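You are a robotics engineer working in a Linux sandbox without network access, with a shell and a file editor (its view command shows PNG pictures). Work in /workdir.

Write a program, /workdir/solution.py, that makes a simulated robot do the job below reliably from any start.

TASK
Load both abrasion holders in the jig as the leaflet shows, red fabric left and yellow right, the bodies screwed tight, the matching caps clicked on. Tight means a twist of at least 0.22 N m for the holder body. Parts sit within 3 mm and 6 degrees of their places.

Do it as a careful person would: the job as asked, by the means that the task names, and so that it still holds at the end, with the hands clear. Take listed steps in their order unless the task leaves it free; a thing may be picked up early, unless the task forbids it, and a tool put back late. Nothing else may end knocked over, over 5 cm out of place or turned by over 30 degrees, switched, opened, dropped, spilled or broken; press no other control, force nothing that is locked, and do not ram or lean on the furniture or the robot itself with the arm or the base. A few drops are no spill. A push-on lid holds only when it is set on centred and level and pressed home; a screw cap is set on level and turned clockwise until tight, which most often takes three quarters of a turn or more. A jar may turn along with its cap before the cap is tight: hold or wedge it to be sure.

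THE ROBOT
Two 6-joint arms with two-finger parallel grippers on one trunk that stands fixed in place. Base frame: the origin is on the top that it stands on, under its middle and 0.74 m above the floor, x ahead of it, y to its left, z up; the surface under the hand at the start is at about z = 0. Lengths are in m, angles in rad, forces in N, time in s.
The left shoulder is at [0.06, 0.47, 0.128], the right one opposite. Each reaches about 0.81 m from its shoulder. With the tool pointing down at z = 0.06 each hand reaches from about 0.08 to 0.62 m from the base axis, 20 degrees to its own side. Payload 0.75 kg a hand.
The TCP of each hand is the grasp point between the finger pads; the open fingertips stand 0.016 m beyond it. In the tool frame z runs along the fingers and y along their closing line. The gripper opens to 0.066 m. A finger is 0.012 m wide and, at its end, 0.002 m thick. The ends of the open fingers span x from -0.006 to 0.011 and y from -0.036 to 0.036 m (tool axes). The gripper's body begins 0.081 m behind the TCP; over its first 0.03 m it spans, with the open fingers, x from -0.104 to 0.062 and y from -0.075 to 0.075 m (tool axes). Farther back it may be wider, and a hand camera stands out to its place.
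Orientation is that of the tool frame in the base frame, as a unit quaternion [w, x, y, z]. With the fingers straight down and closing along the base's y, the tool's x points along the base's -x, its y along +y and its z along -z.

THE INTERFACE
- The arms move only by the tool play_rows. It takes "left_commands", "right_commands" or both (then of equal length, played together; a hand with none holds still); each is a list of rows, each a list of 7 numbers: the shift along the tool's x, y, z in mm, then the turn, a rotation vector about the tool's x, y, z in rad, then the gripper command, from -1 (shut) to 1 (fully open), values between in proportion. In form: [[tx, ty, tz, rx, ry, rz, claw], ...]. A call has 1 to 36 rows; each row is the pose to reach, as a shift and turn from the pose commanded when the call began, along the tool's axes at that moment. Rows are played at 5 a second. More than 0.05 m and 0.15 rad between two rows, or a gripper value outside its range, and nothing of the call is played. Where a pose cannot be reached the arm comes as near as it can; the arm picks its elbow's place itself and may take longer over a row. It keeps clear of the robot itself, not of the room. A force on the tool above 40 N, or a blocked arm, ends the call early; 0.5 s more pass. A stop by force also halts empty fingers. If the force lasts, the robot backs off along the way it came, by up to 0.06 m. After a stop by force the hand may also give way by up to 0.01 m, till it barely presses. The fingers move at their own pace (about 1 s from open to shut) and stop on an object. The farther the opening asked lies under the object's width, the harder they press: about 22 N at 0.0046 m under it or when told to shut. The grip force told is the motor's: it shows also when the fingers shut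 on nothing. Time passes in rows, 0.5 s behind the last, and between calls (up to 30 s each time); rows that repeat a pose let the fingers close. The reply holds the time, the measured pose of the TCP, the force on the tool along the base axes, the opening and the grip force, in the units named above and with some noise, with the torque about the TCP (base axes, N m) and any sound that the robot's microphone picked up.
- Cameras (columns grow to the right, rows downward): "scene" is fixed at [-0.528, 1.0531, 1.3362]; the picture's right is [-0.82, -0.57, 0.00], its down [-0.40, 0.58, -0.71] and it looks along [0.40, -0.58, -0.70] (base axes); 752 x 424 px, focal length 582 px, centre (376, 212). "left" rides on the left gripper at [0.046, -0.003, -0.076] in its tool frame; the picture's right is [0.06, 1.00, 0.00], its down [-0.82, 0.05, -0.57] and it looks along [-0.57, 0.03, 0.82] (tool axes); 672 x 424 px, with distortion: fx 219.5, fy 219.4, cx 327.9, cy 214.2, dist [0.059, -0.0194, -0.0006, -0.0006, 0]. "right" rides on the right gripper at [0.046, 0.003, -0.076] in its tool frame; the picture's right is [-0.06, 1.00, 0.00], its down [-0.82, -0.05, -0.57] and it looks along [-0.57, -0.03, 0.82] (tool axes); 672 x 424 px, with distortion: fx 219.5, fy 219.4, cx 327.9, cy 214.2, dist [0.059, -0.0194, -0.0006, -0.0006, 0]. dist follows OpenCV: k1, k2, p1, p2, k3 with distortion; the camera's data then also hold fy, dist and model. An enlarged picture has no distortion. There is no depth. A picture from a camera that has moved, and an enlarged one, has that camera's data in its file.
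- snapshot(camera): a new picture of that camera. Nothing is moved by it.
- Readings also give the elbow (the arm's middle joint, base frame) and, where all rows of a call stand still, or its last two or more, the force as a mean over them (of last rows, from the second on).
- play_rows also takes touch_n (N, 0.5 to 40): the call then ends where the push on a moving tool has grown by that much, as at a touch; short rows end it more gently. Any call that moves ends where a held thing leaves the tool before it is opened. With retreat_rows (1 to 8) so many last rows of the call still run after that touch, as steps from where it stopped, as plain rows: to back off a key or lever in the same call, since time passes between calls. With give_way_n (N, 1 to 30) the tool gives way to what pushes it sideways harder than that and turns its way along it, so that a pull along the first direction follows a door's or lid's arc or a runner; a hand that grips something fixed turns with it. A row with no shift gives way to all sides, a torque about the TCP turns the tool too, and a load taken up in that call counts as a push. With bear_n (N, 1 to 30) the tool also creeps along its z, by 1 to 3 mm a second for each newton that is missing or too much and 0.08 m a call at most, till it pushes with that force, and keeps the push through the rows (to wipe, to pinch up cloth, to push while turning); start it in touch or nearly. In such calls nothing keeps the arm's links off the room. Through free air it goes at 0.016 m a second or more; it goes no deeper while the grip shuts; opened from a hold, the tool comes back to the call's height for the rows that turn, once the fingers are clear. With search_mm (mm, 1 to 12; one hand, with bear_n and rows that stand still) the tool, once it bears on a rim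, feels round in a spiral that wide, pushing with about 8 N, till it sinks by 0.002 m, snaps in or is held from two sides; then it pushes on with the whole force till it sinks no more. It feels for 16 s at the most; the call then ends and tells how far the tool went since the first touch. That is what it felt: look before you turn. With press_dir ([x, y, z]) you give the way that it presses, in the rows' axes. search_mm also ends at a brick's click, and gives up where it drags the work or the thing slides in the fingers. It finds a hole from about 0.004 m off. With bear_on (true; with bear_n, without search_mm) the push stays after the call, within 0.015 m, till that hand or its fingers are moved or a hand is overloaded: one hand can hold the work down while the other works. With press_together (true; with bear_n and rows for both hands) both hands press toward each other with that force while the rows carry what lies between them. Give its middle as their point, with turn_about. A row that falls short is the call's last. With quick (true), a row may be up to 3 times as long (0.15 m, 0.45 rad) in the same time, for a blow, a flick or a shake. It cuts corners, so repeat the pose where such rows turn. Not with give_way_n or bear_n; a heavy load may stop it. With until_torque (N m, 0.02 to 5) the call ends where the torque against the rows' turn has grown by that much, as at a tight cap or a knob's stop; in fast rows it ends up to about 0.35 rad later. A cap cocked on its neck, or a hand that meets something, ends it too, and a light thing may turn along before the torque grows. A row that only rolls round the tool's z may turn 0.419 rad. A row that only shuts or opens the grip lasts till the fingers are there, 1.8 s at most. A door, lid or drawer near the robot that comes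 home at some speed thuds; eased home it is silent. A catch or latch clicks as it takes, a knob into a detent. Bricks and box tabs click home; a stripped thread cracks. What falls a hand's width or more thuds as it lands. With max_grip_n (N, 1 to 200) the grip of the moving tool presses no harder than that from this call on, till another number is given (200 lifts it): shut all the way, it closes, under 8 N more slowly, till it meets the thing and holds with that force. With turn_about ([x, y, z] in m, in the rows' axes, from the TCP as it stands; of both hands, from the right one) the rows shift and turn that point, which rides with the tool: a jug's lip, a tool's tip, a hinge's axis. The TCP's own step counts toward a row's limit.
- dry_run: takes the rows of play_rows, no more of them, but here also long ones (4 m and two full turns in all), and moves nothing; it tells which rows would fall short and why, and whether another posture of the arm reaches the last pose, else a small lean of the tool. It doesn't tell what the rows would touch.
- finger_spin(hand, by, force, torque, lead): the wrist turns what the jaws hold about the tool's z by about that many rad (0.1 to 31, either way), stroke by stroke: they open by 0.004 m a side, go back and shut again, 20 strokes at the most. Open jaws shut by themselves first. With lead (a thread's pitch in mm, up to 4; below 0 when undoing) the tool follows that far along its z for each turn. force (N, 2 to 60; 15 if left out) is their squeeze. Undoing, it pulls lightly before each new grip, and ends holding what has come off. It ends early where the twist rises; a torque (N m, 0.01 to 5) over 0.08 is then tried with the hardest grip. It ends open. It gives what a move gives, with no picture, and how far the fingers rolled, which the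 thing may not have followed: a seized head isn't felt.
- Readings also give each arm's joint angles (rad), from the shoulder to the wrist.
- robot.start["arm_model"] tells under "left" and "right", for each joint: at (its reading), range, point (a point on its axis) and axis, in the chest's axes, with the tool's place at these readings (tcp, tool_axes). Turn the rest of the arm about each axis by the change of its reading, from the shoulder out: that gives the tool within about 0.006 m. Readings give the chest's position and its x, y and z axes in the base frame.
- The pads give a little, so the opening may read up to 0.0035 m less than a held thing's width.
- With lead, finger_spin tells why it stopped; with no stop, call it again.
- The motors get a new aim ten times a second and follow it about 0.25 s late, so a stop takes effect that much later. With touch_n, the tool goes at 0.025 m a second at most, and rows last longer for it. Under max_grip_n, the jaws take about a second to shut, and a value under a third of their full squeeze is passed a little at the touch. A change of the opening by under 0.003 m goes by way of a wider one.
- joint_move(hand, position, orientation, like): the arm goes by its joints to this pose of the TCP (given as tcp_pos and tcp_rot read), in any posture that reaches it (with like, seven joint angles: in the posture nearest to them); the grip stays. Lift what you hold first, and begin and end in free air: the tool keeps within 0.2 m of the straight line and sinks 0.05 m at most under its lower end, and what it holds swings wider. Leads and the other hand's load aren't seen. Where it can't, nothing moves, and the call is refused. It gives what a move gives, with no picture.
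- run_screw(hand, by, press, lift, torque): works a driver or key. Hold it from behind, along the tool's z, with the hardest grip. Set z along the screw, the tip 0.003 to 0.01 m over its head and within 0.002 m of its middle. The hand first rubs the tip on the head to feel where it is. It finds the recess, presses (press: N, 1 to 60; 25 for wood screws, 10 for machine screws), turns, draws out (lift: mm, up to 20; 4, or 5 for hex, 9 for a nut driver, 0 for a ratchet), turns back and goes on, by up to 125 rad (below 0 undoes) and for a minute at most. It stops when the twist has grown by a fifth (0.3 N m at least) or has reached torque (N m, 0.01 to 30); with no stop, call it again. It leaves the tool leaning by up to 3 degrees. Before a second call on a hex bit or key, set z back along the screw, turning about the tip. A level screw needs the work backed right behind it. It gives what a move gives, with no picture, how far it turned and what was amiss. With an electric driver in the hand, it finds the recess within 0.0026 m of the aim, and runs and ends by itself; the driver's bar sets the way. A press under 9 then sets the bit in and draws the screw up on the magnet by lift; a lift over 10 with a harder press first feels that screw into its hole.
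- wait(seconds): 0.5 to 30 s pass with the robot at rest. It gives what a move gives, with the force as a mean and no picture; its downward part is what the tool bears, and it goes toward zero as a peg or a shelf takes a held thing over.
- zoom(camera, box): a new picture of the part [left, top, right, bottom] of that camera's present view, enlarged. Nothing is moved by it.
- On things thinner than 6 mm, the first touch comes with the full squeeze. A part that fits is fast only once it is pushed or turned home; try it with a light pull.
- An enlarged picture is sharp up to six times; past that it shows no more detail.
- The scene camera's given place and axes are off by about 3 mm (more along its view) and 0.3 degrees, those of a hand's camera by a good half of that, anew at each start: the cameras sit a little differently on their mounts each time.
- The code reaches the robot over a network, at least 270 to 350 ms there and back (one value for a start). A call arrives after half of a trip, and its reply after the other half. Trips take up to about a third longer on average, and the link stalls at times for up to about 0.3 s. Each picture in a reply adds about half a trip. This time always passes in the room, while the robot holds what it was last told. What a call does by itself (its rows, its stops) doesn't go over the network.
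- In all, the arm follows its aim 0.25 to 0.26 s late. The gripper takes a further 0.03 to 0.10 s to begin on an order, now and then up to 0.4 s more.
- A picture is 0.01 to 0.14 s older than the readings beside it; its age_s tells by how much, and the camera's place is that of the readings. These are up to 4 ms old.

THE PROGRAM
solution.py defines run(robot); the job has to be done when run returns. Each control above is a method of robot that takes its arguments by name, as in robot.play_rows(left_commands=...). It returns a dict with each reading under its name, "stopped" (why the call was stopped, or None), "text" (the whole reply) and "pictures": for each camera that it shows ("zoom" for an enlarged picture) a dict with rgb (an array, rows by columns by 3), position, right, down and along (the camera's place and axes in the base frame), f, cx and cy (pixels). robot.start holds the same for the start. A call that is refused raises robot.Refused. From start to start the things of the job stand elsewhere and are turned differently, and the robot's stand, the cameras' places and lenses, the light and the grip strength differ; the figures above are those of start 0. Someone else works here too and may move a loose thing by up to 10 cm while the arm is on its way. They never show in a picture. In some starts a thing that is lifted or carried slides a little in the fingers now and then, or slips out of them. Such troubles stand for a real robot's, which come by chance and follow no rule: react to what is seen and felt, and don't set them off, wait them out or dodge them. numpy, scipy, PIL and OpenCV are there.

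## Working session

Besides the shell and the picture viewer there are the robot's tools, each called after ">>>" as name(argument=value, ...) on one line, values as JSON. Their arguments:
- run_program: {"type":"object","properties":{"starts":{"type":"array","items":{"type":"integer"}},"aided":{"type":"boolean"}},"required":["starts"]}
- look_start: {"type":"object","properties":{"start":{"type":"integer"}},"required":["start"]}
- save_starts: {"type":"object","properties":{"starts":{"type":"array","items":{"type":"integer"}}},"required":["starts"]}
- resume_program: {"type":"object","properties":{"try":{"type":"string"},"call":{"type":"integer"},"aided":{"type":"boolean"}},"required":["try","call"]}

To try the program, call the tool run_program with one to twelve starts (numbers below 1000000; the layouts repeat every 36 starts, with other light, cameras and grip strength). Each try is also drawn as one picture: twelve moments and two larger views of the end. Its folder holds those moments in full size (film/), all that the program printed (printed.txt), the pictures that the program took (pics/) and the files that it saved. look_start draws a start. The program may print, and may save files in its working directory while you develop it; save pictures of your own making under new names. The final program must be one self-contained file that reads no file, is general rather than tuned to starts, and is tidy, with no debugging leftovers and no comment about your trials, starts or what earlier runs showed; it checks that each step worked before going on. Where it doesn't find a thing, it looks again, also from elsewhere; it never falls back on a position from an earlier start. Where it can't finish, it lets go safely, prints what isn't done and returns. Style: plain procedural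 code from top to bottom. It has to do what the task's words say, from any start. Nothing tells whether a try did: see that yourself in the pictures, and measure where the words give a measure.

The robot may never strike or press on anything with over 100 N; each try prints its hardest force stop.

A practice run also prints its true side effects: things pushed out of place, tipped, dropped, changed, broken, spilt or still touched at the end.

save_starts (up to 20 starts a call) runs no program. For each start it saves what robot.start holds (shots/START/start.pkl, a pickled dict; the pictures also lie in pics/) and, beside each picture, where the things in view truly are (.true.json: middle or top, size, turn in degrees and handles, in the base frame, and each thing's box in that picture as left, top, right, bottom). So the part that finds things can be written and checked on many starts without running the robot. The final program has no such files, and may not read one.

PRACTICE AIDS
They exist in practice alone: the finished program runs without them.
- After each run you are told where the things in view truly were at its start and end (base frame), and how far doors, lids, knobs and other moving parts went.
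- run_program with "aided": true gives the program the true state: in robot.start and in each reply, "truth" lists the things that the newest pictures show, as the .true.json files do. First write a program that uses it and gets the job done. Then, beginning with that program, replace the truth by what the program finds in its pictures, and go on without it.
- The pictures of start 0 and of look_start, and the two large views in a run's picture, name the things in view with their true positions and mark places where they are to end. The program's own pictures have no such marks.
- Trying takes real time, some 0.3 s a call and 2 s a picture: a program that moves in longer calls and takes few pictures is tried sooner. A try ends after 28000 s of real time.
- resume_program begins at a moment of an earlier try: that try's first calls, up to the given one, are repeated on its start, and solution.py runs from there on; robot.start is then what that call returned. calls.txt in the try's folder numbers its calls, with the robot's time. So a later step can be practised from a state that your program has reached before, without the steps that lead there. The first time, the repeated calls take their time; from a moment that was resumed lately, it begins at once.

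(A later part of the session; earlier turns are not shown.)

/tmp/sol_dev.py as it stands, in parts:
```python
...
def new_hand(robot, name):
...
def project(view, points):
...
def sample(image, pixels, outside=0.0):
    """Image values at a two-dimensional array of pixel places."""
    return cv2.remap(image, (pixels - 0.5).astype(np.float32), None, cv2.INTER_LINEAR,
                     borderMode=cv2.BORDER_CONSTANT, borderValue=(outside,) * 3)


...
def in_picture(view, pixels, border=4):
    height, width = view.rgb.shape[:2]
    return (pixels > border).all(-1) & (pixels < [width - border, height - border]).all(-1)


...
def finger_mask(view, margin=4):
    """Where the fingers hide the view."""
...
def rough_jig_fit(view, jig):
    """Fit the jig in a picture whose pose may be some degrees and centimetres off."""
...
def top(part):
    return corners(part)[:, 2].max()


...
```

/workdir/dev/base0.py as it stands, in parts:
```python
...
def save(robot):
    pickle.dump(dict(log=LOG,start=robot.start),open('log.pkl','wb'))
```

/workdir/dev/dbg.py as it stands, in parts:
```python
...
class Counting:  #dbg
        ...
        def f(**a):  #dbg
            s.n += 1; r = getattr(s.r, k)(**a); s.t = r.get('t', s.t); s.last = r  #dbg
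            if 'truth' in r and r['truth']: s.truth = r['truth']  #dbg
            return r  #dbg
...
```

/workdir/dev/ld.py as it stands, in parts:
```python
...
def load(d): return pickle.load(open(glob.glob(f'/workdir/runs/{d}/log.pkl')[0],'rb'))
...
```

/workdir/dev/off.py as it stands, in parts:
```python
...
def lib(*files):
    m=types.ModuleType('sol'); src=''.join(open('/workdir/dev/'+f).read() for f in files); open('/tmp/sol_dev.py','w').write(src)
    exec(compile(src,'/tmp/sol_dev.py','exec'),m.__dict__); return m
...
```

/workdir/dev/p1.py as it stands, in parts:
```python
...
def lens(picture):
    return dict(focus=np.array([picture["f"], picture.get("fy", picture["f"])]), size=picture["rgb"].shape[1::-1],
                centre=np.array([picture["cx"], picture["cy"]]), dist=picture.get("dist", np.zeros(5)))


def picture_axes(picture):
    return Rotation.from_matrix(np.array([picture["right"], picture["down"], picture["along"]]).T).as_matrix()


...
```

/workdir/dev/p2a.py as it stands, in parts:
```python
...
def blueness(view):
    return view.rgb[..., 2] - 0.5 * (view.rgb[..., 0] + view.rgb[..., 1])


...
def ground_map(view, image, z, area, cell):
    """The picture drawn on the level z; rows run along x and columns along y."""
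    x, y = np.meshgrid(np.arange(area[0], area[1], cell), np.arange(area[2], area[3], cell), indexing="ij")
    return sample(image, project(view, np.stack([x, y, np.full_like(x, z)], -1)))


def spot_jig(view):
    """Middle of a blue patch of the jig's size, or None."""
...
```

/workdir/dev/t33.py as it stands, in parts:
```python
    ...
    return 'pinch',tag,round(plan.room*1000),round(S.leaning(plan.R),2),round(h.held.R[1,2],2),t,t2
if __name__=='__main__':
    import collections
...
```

View /tmp/v400.png

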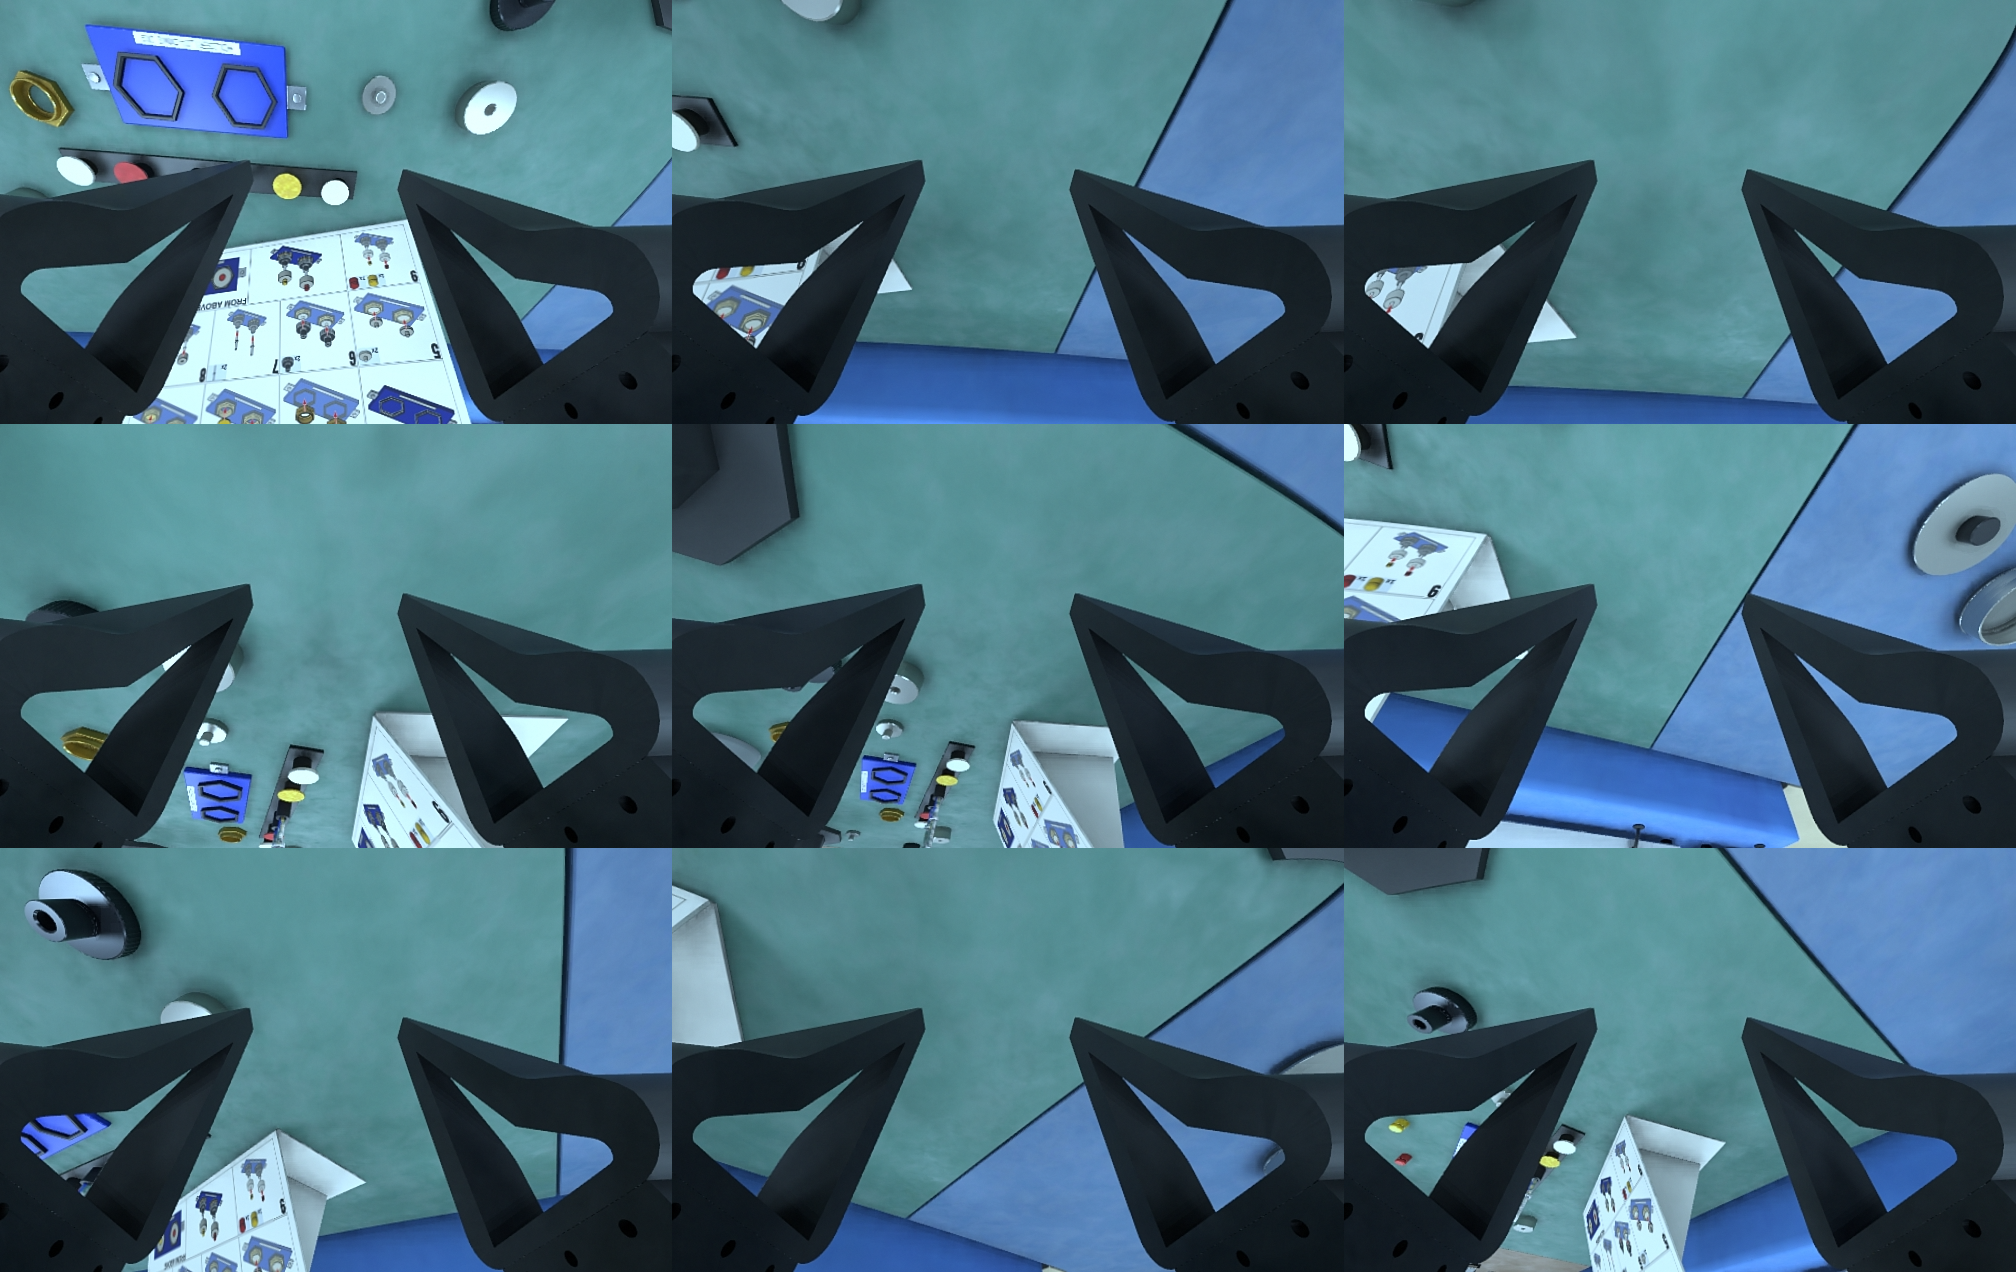

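```bash
cd /workdir/dev; grep -v "#dbg" p2a.py
```

```text
# ---------------------------------------------------------------- pictures

def camera_pose(hand, q):
    p, R = true_pose(hand, q)
    return (p + R @ (hand.mount + hand.mount_shift + hand.calibration[14:17]),
            R @ turn(hand.calibration[11:14]) @ hand.mount_axes)


def look(hand, box=None):
    """A new picture of the hand's camera, or an enlarged part of it, with the camera's true pose."""
    reply = hand.robot.snapshot(camera=hand.name) if box is None else hand.robot.zoom(camera=hand.name, box=box)
    picture = reply["pictures"][hand.name if box is None else "zoom"]
    R = picture_axes(picture) @ hand.mount_axes.T
    hand.q = joints_read(hand, picture["position"] - R @ hand.mount, R, hand.q)
    view = SimpleNamespace(rgb=picture["rgb"].astype(np.float32), q=hand.q, width=hand.width, **lens(picture))
    view.p, view.R = camera_pose(hand, view.q)
    view.tool, view.load = pose(hand), [load_pose(hand)] if hand.load else []
    return view


def look_closely(hand, middle, size):
    """An enlarged picture of a ball of this radius round middle."""
    p, R = camera_pose(hand, hand.q)
    camera = SimpleNamespace(p=p, R=R, **hand.lens)
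    whole = np.array(camera.size)
    part = whole * np.clip(2.6 * size * camera.focus[0] / ((middle - p) @ R[:, 2]) / whole[1], 1 / 3, 0.8)
    corner = np.clip(project(camera, middle) - part / 2, 0, whole - part)
    return look(hand, [int(v) for v in (*corner, *(corner + part))])


def project(view, points):
    local = (points - view.p) @ view.R
    depth = np.maximum(local[..., 2], 1e-3)
    x, y = local[..., 0] / depth, local[..., 1] / depth
    k1, k2, p1, p2 = view.dist[:4]
    r2 = np.minimum(x * x + y * y, 3.6)
    radial = 1 + k1 * r2 + k2 * r2 * r2
    return view.centre + view.focus * np.stack([x * radial + 2 * p1 * x * y + p2 * (r2 + 2 * x * x),
                                                y * radial + p1 * (r2 + 2 * y * y) + 2 * p2 * x * y], -1)


def sample(image, pixels, outside=0.0):
    """Image values at a two-dimensional array of pixel places."""
    return cv2.remap(image, (pixels - 0.5).astype(np.float32), None, cv2.INTER_LINEAR,
                     borderMode=cv2.BORDER_CONSTANT, borderValue=(outside,) * 3)


def blueness(view):
    return view.rgb[..., 2] - 0.5 * (view.rgb[..., 0] + view.rgb[..., 1])


# ---------------------------------------------------------------- the jig as a calibration target

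POCKET = 0.05                   # each pocket from the middle of the jig
PLATE_TOP = 0.008


def hexagon(apothem, yaw=0.0):
    angles = yaw + np.pi / 6 + np.arange(6) * np.pi / 3
    return np.c_[np.cos(angles), np.sin(angles)] * apothem / np.cos(np.pi / 6)


def rectangle(x0, x1, half_width):
    return np.array([[x0, -half_width], [x1, -half_width], [x1, half_width], [x0, half_width]])


def prism_outline(corners, low, high, eye, hollow=False, spacing=0.004):
    """Points, tangents and outward normals of a prism's outline as seen from eye."""
    points, tangents, normals = [], [], []
    for a, b in zip(corners, np.roll(corners, -1, 0)):
        along = unit(b - a)
        normal = np.array([along[1], -along[0]]) * (-1 if hollow else 1)
        z = low if (eye[:2] - a) @ normal > 0 else high
        count = max(3, int(np.linalg.norm(b - a) / spacing))
        for s in (np.arange(count) + 0.8) / (count + 0.6):
            points.append([*(a + (b - a) * s), z])
            tangents.append([*along, 0])
            normals.append([*normal, 0])
    return np.array(points), np.array(tangents), np.array(normals)


def jig_edges(jig, eye):
    """Edges of the jig's blue: points, tangents and normals that lead out of the blue."""
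    eye = eye - jig
    outlines = [prism_outline(rectangle(-0.05, 0.0397, 0.0947), 0.002, 0.0066, eye)]
    dark = [prism_outline(rectangle(-0.048, -0.0388, 0.05), PLATE_TOP, PLATE_TOP, eye)]
    for y in (POCKET, -POCKET):
        dark.append(prism_outline(hexagon(0.03035) + [0, y], PLATE_TOP, 0.0123, eye))
        dark.append(prism_outline(hexagon(0.0258) + [0, y], PLATE_TOP, 0.01115, eye, hollow=True))
    outlines += [(points, tangents, -normals) for points, tangents, normals in dark]
    points, tangents, normals = (np.concatenate(column) for column in zip(*outlines))
    return points + jig, tangents, normals


def edge_profiles(view, image, points, tangents, normals, width):
    """Steps of the image across edges, within width pixels: pixels, normals, offsets and steps."""
    pixels = project(view, points)
    along = unit(project(view, points + tangents * 1e-4) - pixels)
    across = np.c_[along[:, 1], -along[:, 0]]
    across *= np.where(((project(view, points + normals * 1e-4) - pixels) * across).sum(1) < 0, -1, 1)[:, None]
    offsets = np.arange(-width - 1.5, width + 1.6, 0.5)
    places = pixels[:, None] + across[:, None] * offsets[None, :, None]
    values = sum(sample(image, places + along[:, None] * k) for k in (-1, 0, 1)) / 3
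    return pixels, across, offsets[2:-2], values[:, :-4] - values[:, 4:]


def peaks(offsets, strength, preference=1.0):
    """Offset and height of the best peak in each row of strength."""
    inner = strength[:, 1:-1]
    is_peak = (inner >= strength[:, :-2]) & (inner >= strength[:, 2:])
    best = (np.where(is_peak, strength[:, 1:-1], 0) * preference).argmax(1) + 1
    rows = np.arange(len(best))
    before, at, after = strength[rows, best - 1], strength[rows, best], strength[rows, best + 1]
    shift = np.clip(0.25 * (before - after) / np.minimum(before - 2 * at + after, -1e-6), -0.25, 0.25)
    return offsets[best] + shift, np.where(is_peak[rows, best - 1], at, 0)


def robust_fit(residuals, spread, start, scale, rounds=4):
    """Minimise outlier-proof residuals (pixels) under a prior of this spread about zero."""
    x = start.copy()
    steps = np.minimum(spread, 1e-3) * 0.01
    for _ in range(rounds):
        r = residuals(x)
        slope = np.stack([(residuals(x + np.eye(len(x))[i] * steps[i]) - r) / steps[i] for i in range(len(x))], 1)
        weights = 1 / (1 + (r / scale) ** 2) / max(scale, 0.6) ** 2
        information = slope.T @ (slope * weights[:, None])
        x = x - np.linalg.solve(information + np.diag(spread ** -2.0), slope.T @ (weights * r) + x / spread ** 2)
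    return x, residuals(x), information


def shifted(view, x):
    return SimpleNamespace(**dict(vars(view), p=view.p + x[:3], R=turn(x[3:]) @ view.R))


def in_picture(view, pixels, border=4):
    height, width = view.rgb.shape[:2]
    return (pixels > border).all(-1) & (pixels < [width - border, height - border]).all(-1)


# Outline of a finger as its camera sees it, and three of its edges with their outward normals;
# in millimetres along the tool's axes, y counted from the pad.
FINGER_OUTLINE = np.array([[10.5, 0, 15.3], [21.5, 18.2, -38.7], [28.3, 22.7, -48.2], [26.7, 26.8, -53.4],
                           [23.8, 26.5, -57.8], [19.9, 26, -60.1], [12, 36, -64], [-18, 40, -70],
                           [-18.4, 7.7, -66], [-31.5, 9, -52], [-1.5, 0, 15.3]])
FINGER_EDGES = np.array([[[10.52, -0.07, 15.28], [-1.48, -0.07, 15.28], [0, -1, 0]],
                         [[-1.48, -0.07, 15.28], [-17.94, 4.55, -30], [0, -1, 0]],
                         [[7.99, 3.07, 15.28], [12.7, 9.93, -5], [1, 0, 0]]])


def finger_points(view, points, side):
    p, R = view.tool
    return p + (points / 1000 + [0, view.width / 2, 0]) * [1, side, 1] @ R.T


def finger_mask(view, margin=4):
    """Where the fingers hide the view."""
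    mask = np.zeros(view.rgb.shape[:2], np.float32)
    outline = np.concatenate([np.linspace(a, b, 6) for a, b in zip(FINGER_OUTLINE, np.roll(FINGER_OUTLINE, -1, 0))])
    for side in (1, -1):
        polygon = [np.clip(project(view, finger_points(view, outline, side)), -9000, 9000).astype(np.int32)]
        cv2.fillPoly(mask, polygon, 1)
        cv2.polylines(mask, polygon, True, 1, int(2 * margin * view.focus[0] / 220) + 1)
    return mask


def calibrate_mount(hand, view):
    """Find where the camera truly sits on the hand, from the edges of its open fingers."""
    view = SimpleNamespace(**dict(vars(view), p=hand.mount, R=hand.mount_axes, tool=(np.zeros(3), np.eye(3))))
    shares = np.linspace(0.2, 0.85, 14)[:, None]
    points = np.concatenate([a + (b - a) * shares for a, b, _ in FINGER_EDGES])
    points = np.concatenate([finger_points(view, points, side) for side in (1, -1)])
    tangents, normals = (np.repeat(np.concatenate([v, v * [1, -1, 1]]), len(shares), 0)
                         for v in (unit(FINGER_EDGES[:, 1] - FINGER_EDGES[:, 0]), FINGER_EDGES[:, 2]))
    x, spread = np.zeros(6), np.array([0.003] * 3 + [1e-5] * 3)
    for width in (12, 8, 5, 3, 2):
        pixels, across, offsets, steps = edge_profiles(shifted(view, x), view.rgb.max(2),
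                                                       points, tangents, normals, width)
        offset, strength = peaks(offsets, -steps)
        good = strength > 15
        found = (pixels + across * offset[:, None])[good]
        x, r, _ = robust_fit(lambda x: ((project(shifted(view, x), points[good]) - found) * across[good]).sum(1),
                             spread, x, max(0.3, width / 5))
    if (np.abs(r) < 0.6).sum() < 0.7 * len(points):
        return False
    hand.mount_shift = x[:3]
    return True


def fit_jig(view, jig, widths, spread, start=np.zeros(6), covered=0):
    """The camera's pose that makes the jig's edges fit, and how well that is known; None if they do not."""
    blue, hidden = blueness(view), finger_mask(view) + covered
    x = start
    for width in widths:
        moved = shifted(view, x)
        points, tangents, normals = jig_edges(jig, moved.p)
        pixels, across, offsets, steps = edge_profiles(moved, blue, points, tangents, normals, width)
        offset, strength = peaks(offsets, steps)
        free = in_picture(view, pixels) & (sample(hidden, pixels[None])[0] < 0.1)
        good = free & (strength > 0.25 * np.percentile(blue, 99.7))
        if good.sum() < 40:
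            return None
        found = (pixels + across * offset[:, None])[good]
        x, r, information = robust_fit(
            lambda x: ((project(shifted(view, x), points[good]) - found) * across[good]).sum(1),
            spread, x, max(0.35, width / 5))
    share = (np.abs(r) < 0.7).sum() / free.sum()
    if share < 0.55:
        return None
    moved = shifted(view, x)
    return SimpleNamespace(q=view.q, p=moved.p, R=moved.R, information=information)


def rough_jig_fit(view, jig):
    """Fit the jig in a picture whose pose may be some degrees and centimetres off."""
    blue = np.clip(blueness(view) / 60, -0.3, 1) * (1 - finger_mask(view))
    inside = jig + [[x, y, PLATE_TOP] for x in np.linspace(-0.046, 0.035, 7) for y in np.linspace(-0.09, 0.09, 13)]
    around = jig + np.array([[x, y, 0] for x in (-0.058, 0.048) for y in np.linspace(-0.1, 0.1, 20)]
                            + [[x, y, 0] for y in (-0.103, 0.103) for x in np.linspace(-0.05, 0.04, 10)])

    def score(x):
        moved = shifted(view, x)
        return (sample(blue, project(moved, inside)[None]).mean()
                - np.maximum(sample(blue, project(moved, around)[None]), 0).mean())

    slides = np.arange(-0.06, 0.061, 0.01)
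    x = max((np.array([a, b, 0, 0, 0, 0.0]) for a in slides for b in slides), key=score)
    for size in (2, 2, 1, 1, 1, 0.5, 0.5):
        for axis, step in enumerate((0.003, 0.003, 0.005, 0.02, 0.02, 0.02)):
            change = np.eye(6)[axis] * step * size
            if axis >= 3:
                change[:3] = np.cross(change[3:], view.p + x[:3] - jig)
            x = max((x + change * k for k in (0, -1, 1, -2, 2)), key=score)
    return fit_jig(view, jig, (8, 8, 5, 3, 2, 2), np.array([0.05] * 3 + [0.1] * 3), x)


def recalibrate(hand):
    """Fit the arm's calibration to all its views of the jig."""
    for _ in range(4):
        matrix = np.diag(CALIBRATION_SPREAD ** -2.0)
        vector = -matrix @ hand.calibration
        for seen in hand.views:
            tcp, tool, jacobian, _ = forward(hand, seen.q + joint_errors(hand, seen.q))
            p, R = camera_pose(hand, seen.q)
            slope = np.zeros((6, len(vector)))
            slope[:3, :6] = jacobian[:3] + np.cross(jacobian[3:].T, tool @ hand.mount).T
            slope[3:, :6] = jacobian[3:]
            slope[:, 6:8] = slope[:, 1:3] * (np.array(levers(hand, seen.q)) - [0.45, 0.28])
            slope[:3, 8:11], slope[3:, 11:14], slope[:3, 14:17] = np.eye(3), tool, tool
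            miss = np.r_[seen.p - p + hand.trim, turn_vector(seen.R @ R.T)]
            weight = np.linalg.inv(np.linalg.inv(seen.information) + np.diag([0.0002] * 3 + [0.001] * 3) ** 2)
            weight = weight / np.sqrt(1 + miss @ weight @ miss / 30)
            matrix += slope.T @ weight @ slope
            vector += slope.T @ weight @ miss
        hand.calibration = hand.calibration + np.linalg.solve(matrix, vector)


def ground_map(view, image, z, area, cell):
    """The picture drawn on the level z; rows run along x and columns along y."""
    x, y = np.meshgrid(np.arange(area[0], area[1], cell), np.arange(area[2], area[3], cell), indexing="ij")
    return sample(image, project(view, np.stack([x, y, np.full_like(x, z)], -1)))


def spot_jig(view):
    """Middle of a blue patch of the jig's size, or None."""
    area, cell = (0.05, 0.55, -0.35, 0.35), 0.003
    blue = ground_map(view, (blueness(view) > 35).astype(np.float32), PLATE_TOP, area, cell)
    score = 2 * cv2.boxFilter(blue, -1, (61, 29), normalize=False) - cv2.boxFilter(blue, -1, (81, 49), normalize=False)
    row, column = np.unravel_index(score.argmax(), score.shape)
    if score[row, column] < 0.45 * 61 * 29:
        return None
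    return np.array([area[0] + row * cell + 0.005, area[2] + column * cell, 0.0])
```

```bash
cd /workdir/dev; cat off.py | head -40; cat /workdir/runs/041_start400/pics/007_left.json | head -c 900; cat > t34.py <<'E'
from off import *
import json
from PIL import Image
S=lib('p1.py','dbg.py','p2a.py','p2b.py','p2c.py','p2d.py','p3a.py','p3b.py')
def view(f):
    j=json.load(open(f[:-4]+'.json')); j=dict(j); j['rgb']=np.array(Image.open(f).convert('RGB'))
    for k in('position','right','down','along','dist'):
        if k in j: j[k]=np.array(j[k])
    v=S.SimpleNamespace(rgb=j['rgb'].astype(np.float32),**S.lens(j)); v.p,v.R=j['position'],S.picture_axes(j); return v
if __name__=='__main__':
    v=view('/workdir/runs/041_start400/pics/007_left.png'); print(S.spot_jig(v))
    area,cell=(0.05,0.55,-0.35,0.35),0.003
    g=S.ground_map(v,v.rgb,0.008,area,cell); b=S.ground_map(v,S.blueness(v),0.008,area,cell)
    im=np.hstack([g,np.repeat(((b>35)*255)[...,None],3,2),np.repeat(np.clip(b*1.5,0,255)[...,None],3,2)]).astype(np.uint8)
    Image.fromarray(im).resize((im.shape[1]*2,im.shape[0]*2)).save('/tmp/g.png')
E
python t34.py
```

```text
"""offline helpers"""
import os; os.environ['OMP_NUM_THREADS']='1'; os.environ['OPENBLAS_NUM_THREADS']='1'
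import sys,glob,json
from ld import *
import types
def lib(*files):
    m=types.ModuleType('sol'); src=''.join(open('/workdir/dev/'+f).read() for f in files); open('/tmp/sol_dev.py','w').write(src)
    exec(compile(src,'/tmp/sol_dev.py','exec'),m.__dict__); return m
from types import SimpleNamespace as NS
def getview(e):
    import cv2
    v=NS(**e['view']); v.rgb=(v.rgb if v.rgb.ndim==3 else cv2.imdecode(v.rgb,1)).astype('f4'); v.index=-1; h=NS(**e['hand']); h.views=[]; return v,h
def truth(s):
    T={}
    for f in glob.glob(f'/workdir/shots/{s}/pics/*.true.json'):
        for t in json.load(open(f))['things']: T[(t['name'],tuple(t['centre']))]=t
    return list(T.values())
def overlay(S,v,parts,k=2,size=330,gamma=.6,others=()):
    import cv2
    im=(255*(v.rgb/255)**gamma).astype('u1'); im=cv2.resize(im,None,fx=k,fy=k,interpolation=cv2.INTER_CUBIC)
    for part,col in zip(parts,[(255,0,0),(0,255,255),(255,0,255),(0,0,255)]*5):
        P,_=S.part_edges(part,v.p,others); U=S.project(v,part.p+P@part.R.T)*k
        for q in U: cv2.circle(im,(int(q[0]),int(q[1])),1,col,-1)
    x,y=(S.project(v,parts[0].p+parts[0].R[:,2]*S.height(parts[0].kind)/2)*k).astype(int)
    if size is None: return im
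    x=int(np.clip(x,size,im.shape[1]-size)); y=int(np.clip(y,size,max(size,im.shape[0]-size)))
    return im[y-size:y+size,x-size:x+size]
{"position": [0.2242, 0.0971, 0.2914], "right": [-0.058, 0.9983, 0.013], "down": [0.8202, 0.0403, 0.5707], "along": [0.5692, 0.0438, -0.821], "f": 219.5, "cx": 327.9, "cy": 214.2, "fy": 219.4, "dist": [0.059, -0.0194, -0.0006, -0.0006, 0], "model": "radial", "age_s": 0.079}[0.331 0.325 0.   ]
```

View /tmp/g.png

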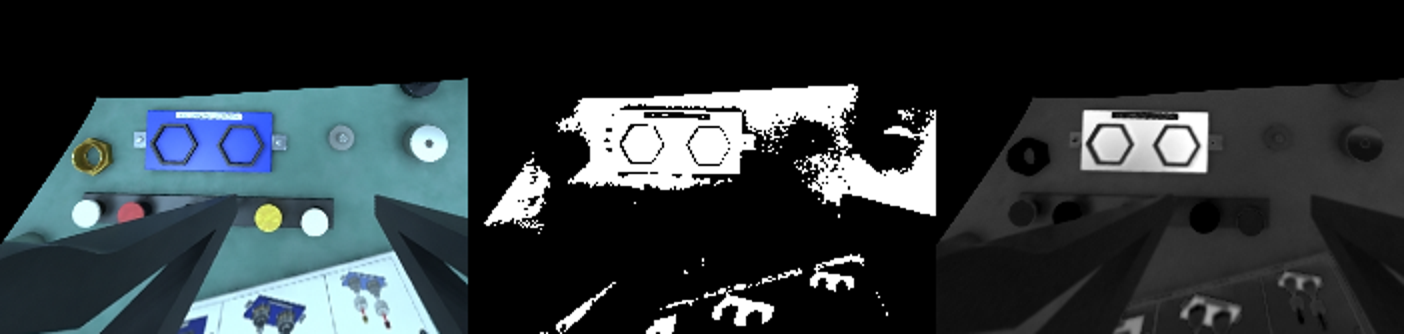

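```bash
cd /workdir/dev; grep -n "blueness\|\.rgb" p2b.py p2c.py p2d.py p3a.py p3b.py | grep -v "#dbg" | cut -c1-170; sed -n 1,82p p2c.py | grep -v "#dbg"; grep -A16 "^def shows_colour" p3b.py | grep -v "#dbg" | head -12; cat ld.py
```

```text
p2b.py:85:    view.tones = cv2.GaussianBlur(np.log(view.rgb + 15), (0, 0), 0.7)
p2c.py:73:    mask = np.zeros(view.rgb.shape[:2], np.float32)
p2d.py:63:    return cv2.polylines(np.zeros(view.rgb.shape[:2], np.float32), list(lines), False, 1, int(3 * view.focus[0] / 219))


# ---------------------------------------------------------------- finding things

TABLE = (-0.08, 0.62, -0.6, 0.6)            # the part of the table that is searched: x from, to, y from, to
RACK = 0.10                                 # the rack behind the middle of the jig
RACK_TOP = 0.005
PEDESTALS = (0.165, 0.095, -0.095, -0.165)  # along the rack
PEDESTAL_RADIUS, PEDESTAL_TOP = 0.012, 0.019
SOCKETS = (0.026, -0.026)
LEAFLET = np.array([0.21, 0.12, 0.27])      # half its width, how far its top leans back, its height
# What each thing looks like from above: kind, colour, level of its widest face, and the rings
# (from radius, to radius) that do and do not show that colour.
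LOOKS = {
    "nut": ("nut", "yellow", 0.007, (0.016, 0.023), [(0, 0.007), (0.034, 0.04)]),
    "red fabric": ("fabric", "red", 0.002, (0, 0.016), [(0.023, 0.028)]),
    "yellow fabric": ("fabric", "yellow", 0.002, (0, 0.016), [(0.023, 0.028)]),
    "foam": ("foam", "pale", 0.004, (0, 0.016), [(0.023, 0.028)]),
    "insert": ("insert", "pale", 0.006, (0.007, 0.016), [(0.022, 0.026)]),
    "body": ("body", "black", 0.015, (0.013, 0.024), [(0.032, 0.038)]),
    "weight": ("weight", "pale", 0.024, (0.017, 0.024), [(0.03, 0.035)]),
    "red cap": ("cap", "red", 0.011, (0, 0.007), [(0.014, 0.018)]),
    "yellow cap": ("cap", "glossy yellow", 0.011, (0, 0.007), [(0.014, 0.018)]),
}


def colour_of(part):
    return LOOKS[part.name][1] if part.name in LOOKS else "pale"


def ring_kernel(ring, cell):
    steps = np.arange(-int(ring[1] / cell), int(ring[1] / cell) + 1) * cell
    distance = np.hypot(*np.meshgrid(steps, steps))
    kernel = ((distance >= ring[0]) & (distance <= ring[1])).astype(np.float32)
    return kernel / kernel.sum()


def leaflet_points(leaflet, across, up):
    """Points of the leaflet's face; across runs from -1 to 1 and up from 0 to 1."""
    x, y, yaw = leaflet
    local = np.stack(np.broadcast_arrays(up * LEAFLET[1], across * LEAFLET[0], up * LEAFLET[2]), -1)
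    return [x, y, 0] + local @ turn(UP * yaw).T


def find_leaflet(views, jig):
    """Middle and heading of the leaflet's foot: a long pale edge behind the rack. None if there is none."""
    area, cell = (jig[0] + RACK - 0.1, 0.8, -0.5, 0.5), 0.004
    pale = seen = 1e-6
    for view in views:
        prepare(view)
        pale = pale + ground_map(view, view.colours["pale"] * (1 - view.hidden), 0, area, cell)
        seen = seen + ground_map(view, 1 - view.hidden, 0, area, cell)
    pale = (pale / seen - 0.5) * (seen > 0.5)
    length = int(2 * LEAFLET[0] / cell)
    kernel = np.zeros((9, length + 12), np.float32)
    kernel[:4], kernel[5:, 6:-6], kernel[5:7, :4], kernel[5:7, -4:] = -1, 1, -4, -4
    best = (0.45, None)
    for yaw in np.arange(-0.45, 0.46, 0.015):
        spin = cv2.getRotationMatrix2D((pale.shape[1] / 2, pale.shape[0] / 2), np.degrees(yaw), 1)
        score = cv2.filter2D(cv2.warpAffine(pale, spin, pale.shape[::-1],
                                            flags=cv2.INTER_LINEAR | cv2.WARP_INVERSE_MAP),
                             -1, kernel / np.abs(kernel).sum() * 2)
        row, column = np.unravel_index(score.argmax(), score.shape)
        if score[row, column] > best[0]:
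            y, x = spin @ [column, row, 1] * cell
            best = (score[row, column], np.array([area[0] + x, area[2] + y, yaw]))
    return best[1]


def cover(view, shapes):
    """Where these shapes, each given by its corners, hide the view."""
    mask = np.zeros(view.rgb.shape[:2], np.float32)
    for shape in shapes:
        local = (shape - view.p) @ view.R
        shape = shape[local[:, 2] > 0.3 * np.linalg.norm(local, axis=1)]
        if len(shape) > 2:
            cv2.fillConvexPoly(mask, cv2.convexHull(project(view, shape).astype(np.int32)), 1)
    return mask


def tiers(part):
def shows_colour(view, disc):
    """Whether the face of a disc shows in its colour where it is thought to lie."""
    prepare(view)
    face = disc.p + np.c_[np.r_[hexagon(0.004), hexagon(0.01)], np.full(12, height(disc.kind))]
    share = sample(view.colours[colour_of(disc)], project(view, face)[None]).mean()
    return share > 0.5


def shows_in_place(job, hand, holder, part):
    """Check in a picture that the part sits in its place, and learn where exactly the next one has to go."""
    if hand.opening < 0.02:
        set_opening(hand, OPEN)
import pickle, numpy as np, glob
from PIL import Image
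def load(d): return pickle.load(open(glob.glob(f'/workdir/runs/{d}/log.pkl')[0],'rb'))
def sheet(ims,cols,path='/tmp/m.png',scale=1):
    import cv2
    ims=[cv2.resize(i,None,fx=scale,fy=scale,interpolation=cv2.INTER_AREA) if scale!=1 else i for i in ims]
    H=max(i.shape[0] for i in ims); W=max(i.shape[1] for i in ims)
    rows=-(-len(ims)//cols); o=np.zeros((rows*H,cols*W,3),np.uint8)
    for k,i in enumerate(ims): o[k//cols*H:k//cols*H+i.shape[0],k%cols*W:k%cols*W+i.shape[1]]=i
    Image.fromarray(o).save(path)
```

>>> save_starts(starts=[400,500,501,502,503,504,505,506,507,508,509,510,511,512,513,514,515,516,517,518])

```text
shots/400: start.pkl, pics/000_scene.true.json, pics/000_right.true.json, pics/000_left.true.json
shots/500: start.pkl, pics/000_scene.true.json, pics/000_right.true.json, pics/000_left.true.json
shots/501: start.pkl, pics/000_scene.true.json, pics/000_right.true.json, pics/000_left.true.json
shots/502: start.pkl, pics/000_scene.true.json, pics/000_right.true.json, pics/000_left.true.json
shots/503: start.pkl, pics/000_scene.true.json, pics/000_right.true.json, pics/000_left.true.json
shots/504: start.pkl, pics/000_scene.true.json, pics/000_right.true.json, pics/000_left.true.json
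shots/505: start.pkl, pics/000_scene.true.json, pics/000_right.true.json, pics/000_left.true.json
shots/506: start.pkl, pics/000_scene.true.json, pics/000_right.true.json, pics/000_left.true.json
shots/507: start.pkl, pics/000_scene.true.json, pics/000_right.true.json, pics/000_left.true.json
shots/508: start.pkl, pics/000_scene.true.json, pics/000_right.true.json, pics/000_left.true.json
shots/509: start.pkl, pics/000_scene.true.json, pics/000_right.true.json, pics/000_left.true.json
shots/510: start.pkl, pics/000_scene.true.json, pics/000_right.true.json, pics/000_left.true.json
shots/511: start.pkl, pics/000_scene.true.json, pics/000_right.true.json, pics/000_left.true.json
shots/512: start.pkl, pics/000_scene.true.json, pics/000_right.true.json, pics/000_left.true.json
shots/513: start.pkl, pics/000_scene.true.json, pics/000_right.true.json, pics/000_left.true.json
shots/514: start.pkl, pics/000_scene.true.json, pics/000_right.true.json, pics/000_left.true.json
shots/515: start.pkl, pics/000_scene.true.json, pics/000_right.true.json, pics/000_left.true.json
shots/516: start.pkl, pics/000_scene.true.json, pics/000_right.true.json, pics/000_left.true.json
shots/517: start.pkl, pics/000_scene.true.json, pics/000_right.true.json, pics/000_left.true.json
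shots/518: start.pkl, pics/000_scene.true.json, pics/000_right.true.json, pics/000_left.true.json
```

```bash
cd /workdir/dev; sed -n 76,118p p2b.py | grep -v "#dbg"; ls ../shots | tr '\n' ' '; cat > t35.py <<'E'
"""colour statistics of the hand cameras at the starts"""
from t34 import *
rows=[]
for d in sorted(glob.glob('/workdir/shots/*'))+sorted(glob.glob('/workdir/runs/03[57]_*')+glob.glob('/workdir/runs/04*')):
    for n in('left','right'):
        f=f'{d}/pics/000_{n}.png'
        if not os.path.exists(f): continue
        v=view(f); top=v.rgb[:140].reshape(-1,3); m=top[(top[:,1]>top[:,0]+8)&(top[:,1]>top[:,2]-10)&(top.sum(1)>120)]
        if len(m)<2000: print('few',d,n); continue
        m=np.median(m,0); rows.append((d.split('/')[-1],n,m,m[2]-.5*(m[0]+m[1]),m.mean(),np.log(m[2]/m[0])))
print(len(rows))
for k,name in((3,'blueness'),(4,'bright'),(5,'b/r')):
    r=sorted(rows,key=lambda x:x[k]); print(name,[(a[0][-6:],a[1][0],round(float(a[k]),2)) for a in r[:6]],'...',[(a[0][-6:],a[1][0],round(float(a[k]),2)) for a in r[-7:]])
E
python t35.py
```

```text
    if count is not None and len(shown) > count:
        shown = shown[np.linspace(0, len(shown) - 1, count).astype(int)]
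    return points[shown], tangents[shown]


def prepare(view):
    """Add to a view what the fits need: its tones, what the fingers hide, and its colours against the mat's."""
    if hasattr(view, "tones"):
        return
    view.tones = cv2.GaussianBlur(np.log(view.rgb + 15), (0, 0), 0.7)
    view.hidden = finger_mask(view)
    light = view.tones[..., 1]
    red, blue = view.tones[..., 0] - light, view.tones[..., 2] - light
    mat = (view.hidden == 0) & (red < -0.09) & (blue < -0.01)
    if mat.sum() < 500:
        mat = view.hidden == 0
    light, red, blue = (channel - np.median(channel[mat][::7]) for channel in (light, red, blue))

    def ramp(values, zero, one):
        return np.clip((values - zero) / (one - zero), 0, 1)

    grey = ramp(red, 0.06, 0.13) * ramp(red, 0.5, 0.4) * ramp(blue, -0.18, -0.08) * ramp(blue, 0.4, 0.3)
    view.brass = ramp(view.tones[..., 0] - view.tones[..., 2], 0.15, 0.45)
    warm = ramp(red, 0.04, 0.12) * ramp(red, 0.75, 0.6)
    view.colours = {"red": ramp(red, 0.45, 0.7),
                    "yellow": warm * ramp(blue, -0.08, -0.2),
                    "glossy yellow": warm * ramp(blue - 0.4 * np.maximum(light, 0), -0.07, -0.17),
                    "pale": grey * ramp(light, -0.5, -0.25),
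                    "black": np.maximum(grey * ramp(light, 0.5, 0.0), ramp(light, -0.4, -0.7) * ramp(red, 0.5, 0.4))}


def free_edges(view, part, others, floor):
    """The part's edges that show in the view: points in the part's frame, and tangents in the world."""
    prepare(view)
    points, tangents = part_edges(part, view.p, others)
    world = part.p + points @ part.R.T
    pixels = project(view, world)
    free = in_picture(view, pixels) & (world[:, 2] > floor)
    if free.any():
        free &= sample(view.hidden, pixels[None])[0] < 0.1
    return points[free], tangents[free] @ part.R.T


0 1 10 11 12 13 14 15 16 17 18 19 2 3 4 400 5 500 501 502 503 504 505 506 507 508 509 510 511 512 513 514 515 516 517 518 6 7 8 9 144
blueness [('6', 'l', -19.0), ('517', 'l', -16.0), ('tart33', 'r', -14.5), ('516', 'r', -14.0), ('0', 'r', -13.5), ('512', 'l', -12.5)] ... [('8', 'l', 10.5), ('15', 'l', 11.0), ('art301', 'l', 11.5), ('art401', 'l', 12.5), ('art301', 'r', 13.5), ('400', 'l', 32.0), ('art400', 'l', 32.0)]
bright [('14', 'r', 103.67), ('tart23', 'r', 104.67), ('11', 'l', 105.0), ('tart30', 'r', 105.33), ('19', 'l', 105.67), ('3', 'r', 106.67)] ... [('art301', 'l', 159.33), ('7', 'l', 160.33), ('tart32', 'r', 163.33), ('515', 'r', 164.33), ('9', 'l', 164.67), ('516', 'r', 168.33), ('513', 'r', 171.67)]
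b/r [('6', 'l', -0.12), ('517', 'l', -0.04), ('0', 'r', -0.03), ('tart33', 'r', -0.02), ('19', 'l', 0.0), ('512', 'l', 0.01)] ... [('tart26', 'l', 0.23), ('15', 'l', 0.24), ('8', 'l', 0.24), ('art401', 'l', 0.28), ('art301', 'r', 0.3), ('400', 'l', 0.53), ('art400', 'l', 0.53)]
```

```bash
cd /workdir/dev; cat > t36.py <<'E'
"""first sighting of the jig: mat colour, spot, verification"""
from t34 import *
import pickle
st=pickle.load(open('/workdir/shots/0/start.pkl','rb')); H={n:S.new_hand(NS(start=st),n) for n in('left','right')}
def full(f,n):
    v=view(f); h=H[n]; R=v.R@h.mount_axes.T; v.tool=(v.p-R@h.mount,R); v.width=0.066; return v
def matcol(v,side):
    x,y=np.meshgrid(np.linspace(0.1,0.4,30),np.linspace(-0.5,0.5,100))
    px=S.project(v,np.c_[x.ravel(),y.ravel(),0*x.ravel()]); free=S.in_picture(v,px)&(S.sample(S.finger_mask(v),px[None])[0]<0.1)
    return np.median(S.sample(v.rgb,px[free][None])[0],0)
if __name__=='__main__':
    C=[]; n=0
    for f in sorted(glob.glob('/workdir/runs/0[34]*/pics/007_left.png')):
        v=full(f,'left'); m=matcol(v,1); C.append(m/m[1])
        v.rgb=(v.rgb*(np.array([0.73,1,0.86])*m[1]/m)).astype('f4')
        j=S.spot_jig(v); ok=j is not None and S.rough_jig_fit(v,j) is not None; n+=1
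        if not ok or '400' in f: print(f.split('/')[3],m,j,ok)
    C=np.array(C); print(n,np.percentile(C,[0,5,50,95,100],axis=0).round(2))
E
time python t36.py
```

```text
Traceback (most recent call last):
  File "/workdir/dev/t36.py", line 16, in <module>
    j=S.spot_jig(v); ok=j is not None and S.rough_jig_fit(v,j) is not None; n+=1
                                          ~~~~~~~~~~~~~~~^^^^^
  File "/tmp/sol_dev.py", line 623, in rough_jig_fit
    return fit_jig(view, jig, (8, 8, 5, 3, 2, 2), np.array([0.05] * 3 + [0.1] * 3), x)
  File "/tmp/sol_dev.py", line 596, in fit_jig
    note('   jig fit', view.index, x[:3] * 1000, np.degrees(x[3:]), good.sum(), share, np.median(np.abs(r)))  #dbg
                       ^^^^^^^^^^
AttributeError: 'types.SimpleNamespace' object has no attribute 'index'

real	0m0.837s
user	0m0.710s
sys	0m0.077s
```

```bash
cd /workdir/dev; sed -i 's/v.width=0.066; return v/v.width=0.066; v.index=-1; return v/' t36.py; time python t36.py
```

```text
Traceback (most recent call last):
  File "/workdir/dev/t36.py", line 16, in <module>
    j=S.spot_jig(v); ok=j is not None and S.rough_jig_fit(v,j) is not None; n+=1
                                          ~~~~~~~~~~~~~~~^^^^^
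  File "/tmp/sol_dev.py", line 623, in rough_jig_fit
    return fit_jig(view, jig, (8, 8, 5, 3, 2, 2), np.array([0.05] * 3 + [0.1] * 3), x)
  File "/tmp/sol_dev.py", line 600, in fit_jig
    return SimpleNamespace(q=view.q, p=moved.p, R=moved.R, information=information)
                             ^^^^^^
AttributeError: 'types.SimpleNamespace' object has no attribute 'q'

real	0m0.723s
user	0m0.583s
sys	0m0.089s
```

```bash
cd /workdir/dev; sed -i 's/v.index=-1; return v/v.index=-1; v.q=None; return v/' t36.py; time python t36.py
```

```text
035_start20 [106.106445 132.45215  114.60254 ] None False
036_start20 [105.9668  132.20312 114.37695] None False
036_start56 [110.637695 138.5127   121.5     ] None False
037_start31 [105.59961 129.49805 114.96777] [0.211 0.016 0.   ] False
041_start400 [ 92.97656 149.05664 159.375  ] [ 0.268 -0.035  0.   ] True
53 [[0.62 1.   0.85]
 [0.74 1.   0.86]
 [0.8  1.   0.9 ]
 [0.83 1.   0.94]
 [0.84 1.   1.07]]
real	0m8.331s
user	0m8.059s
sys	0m0.088s
```

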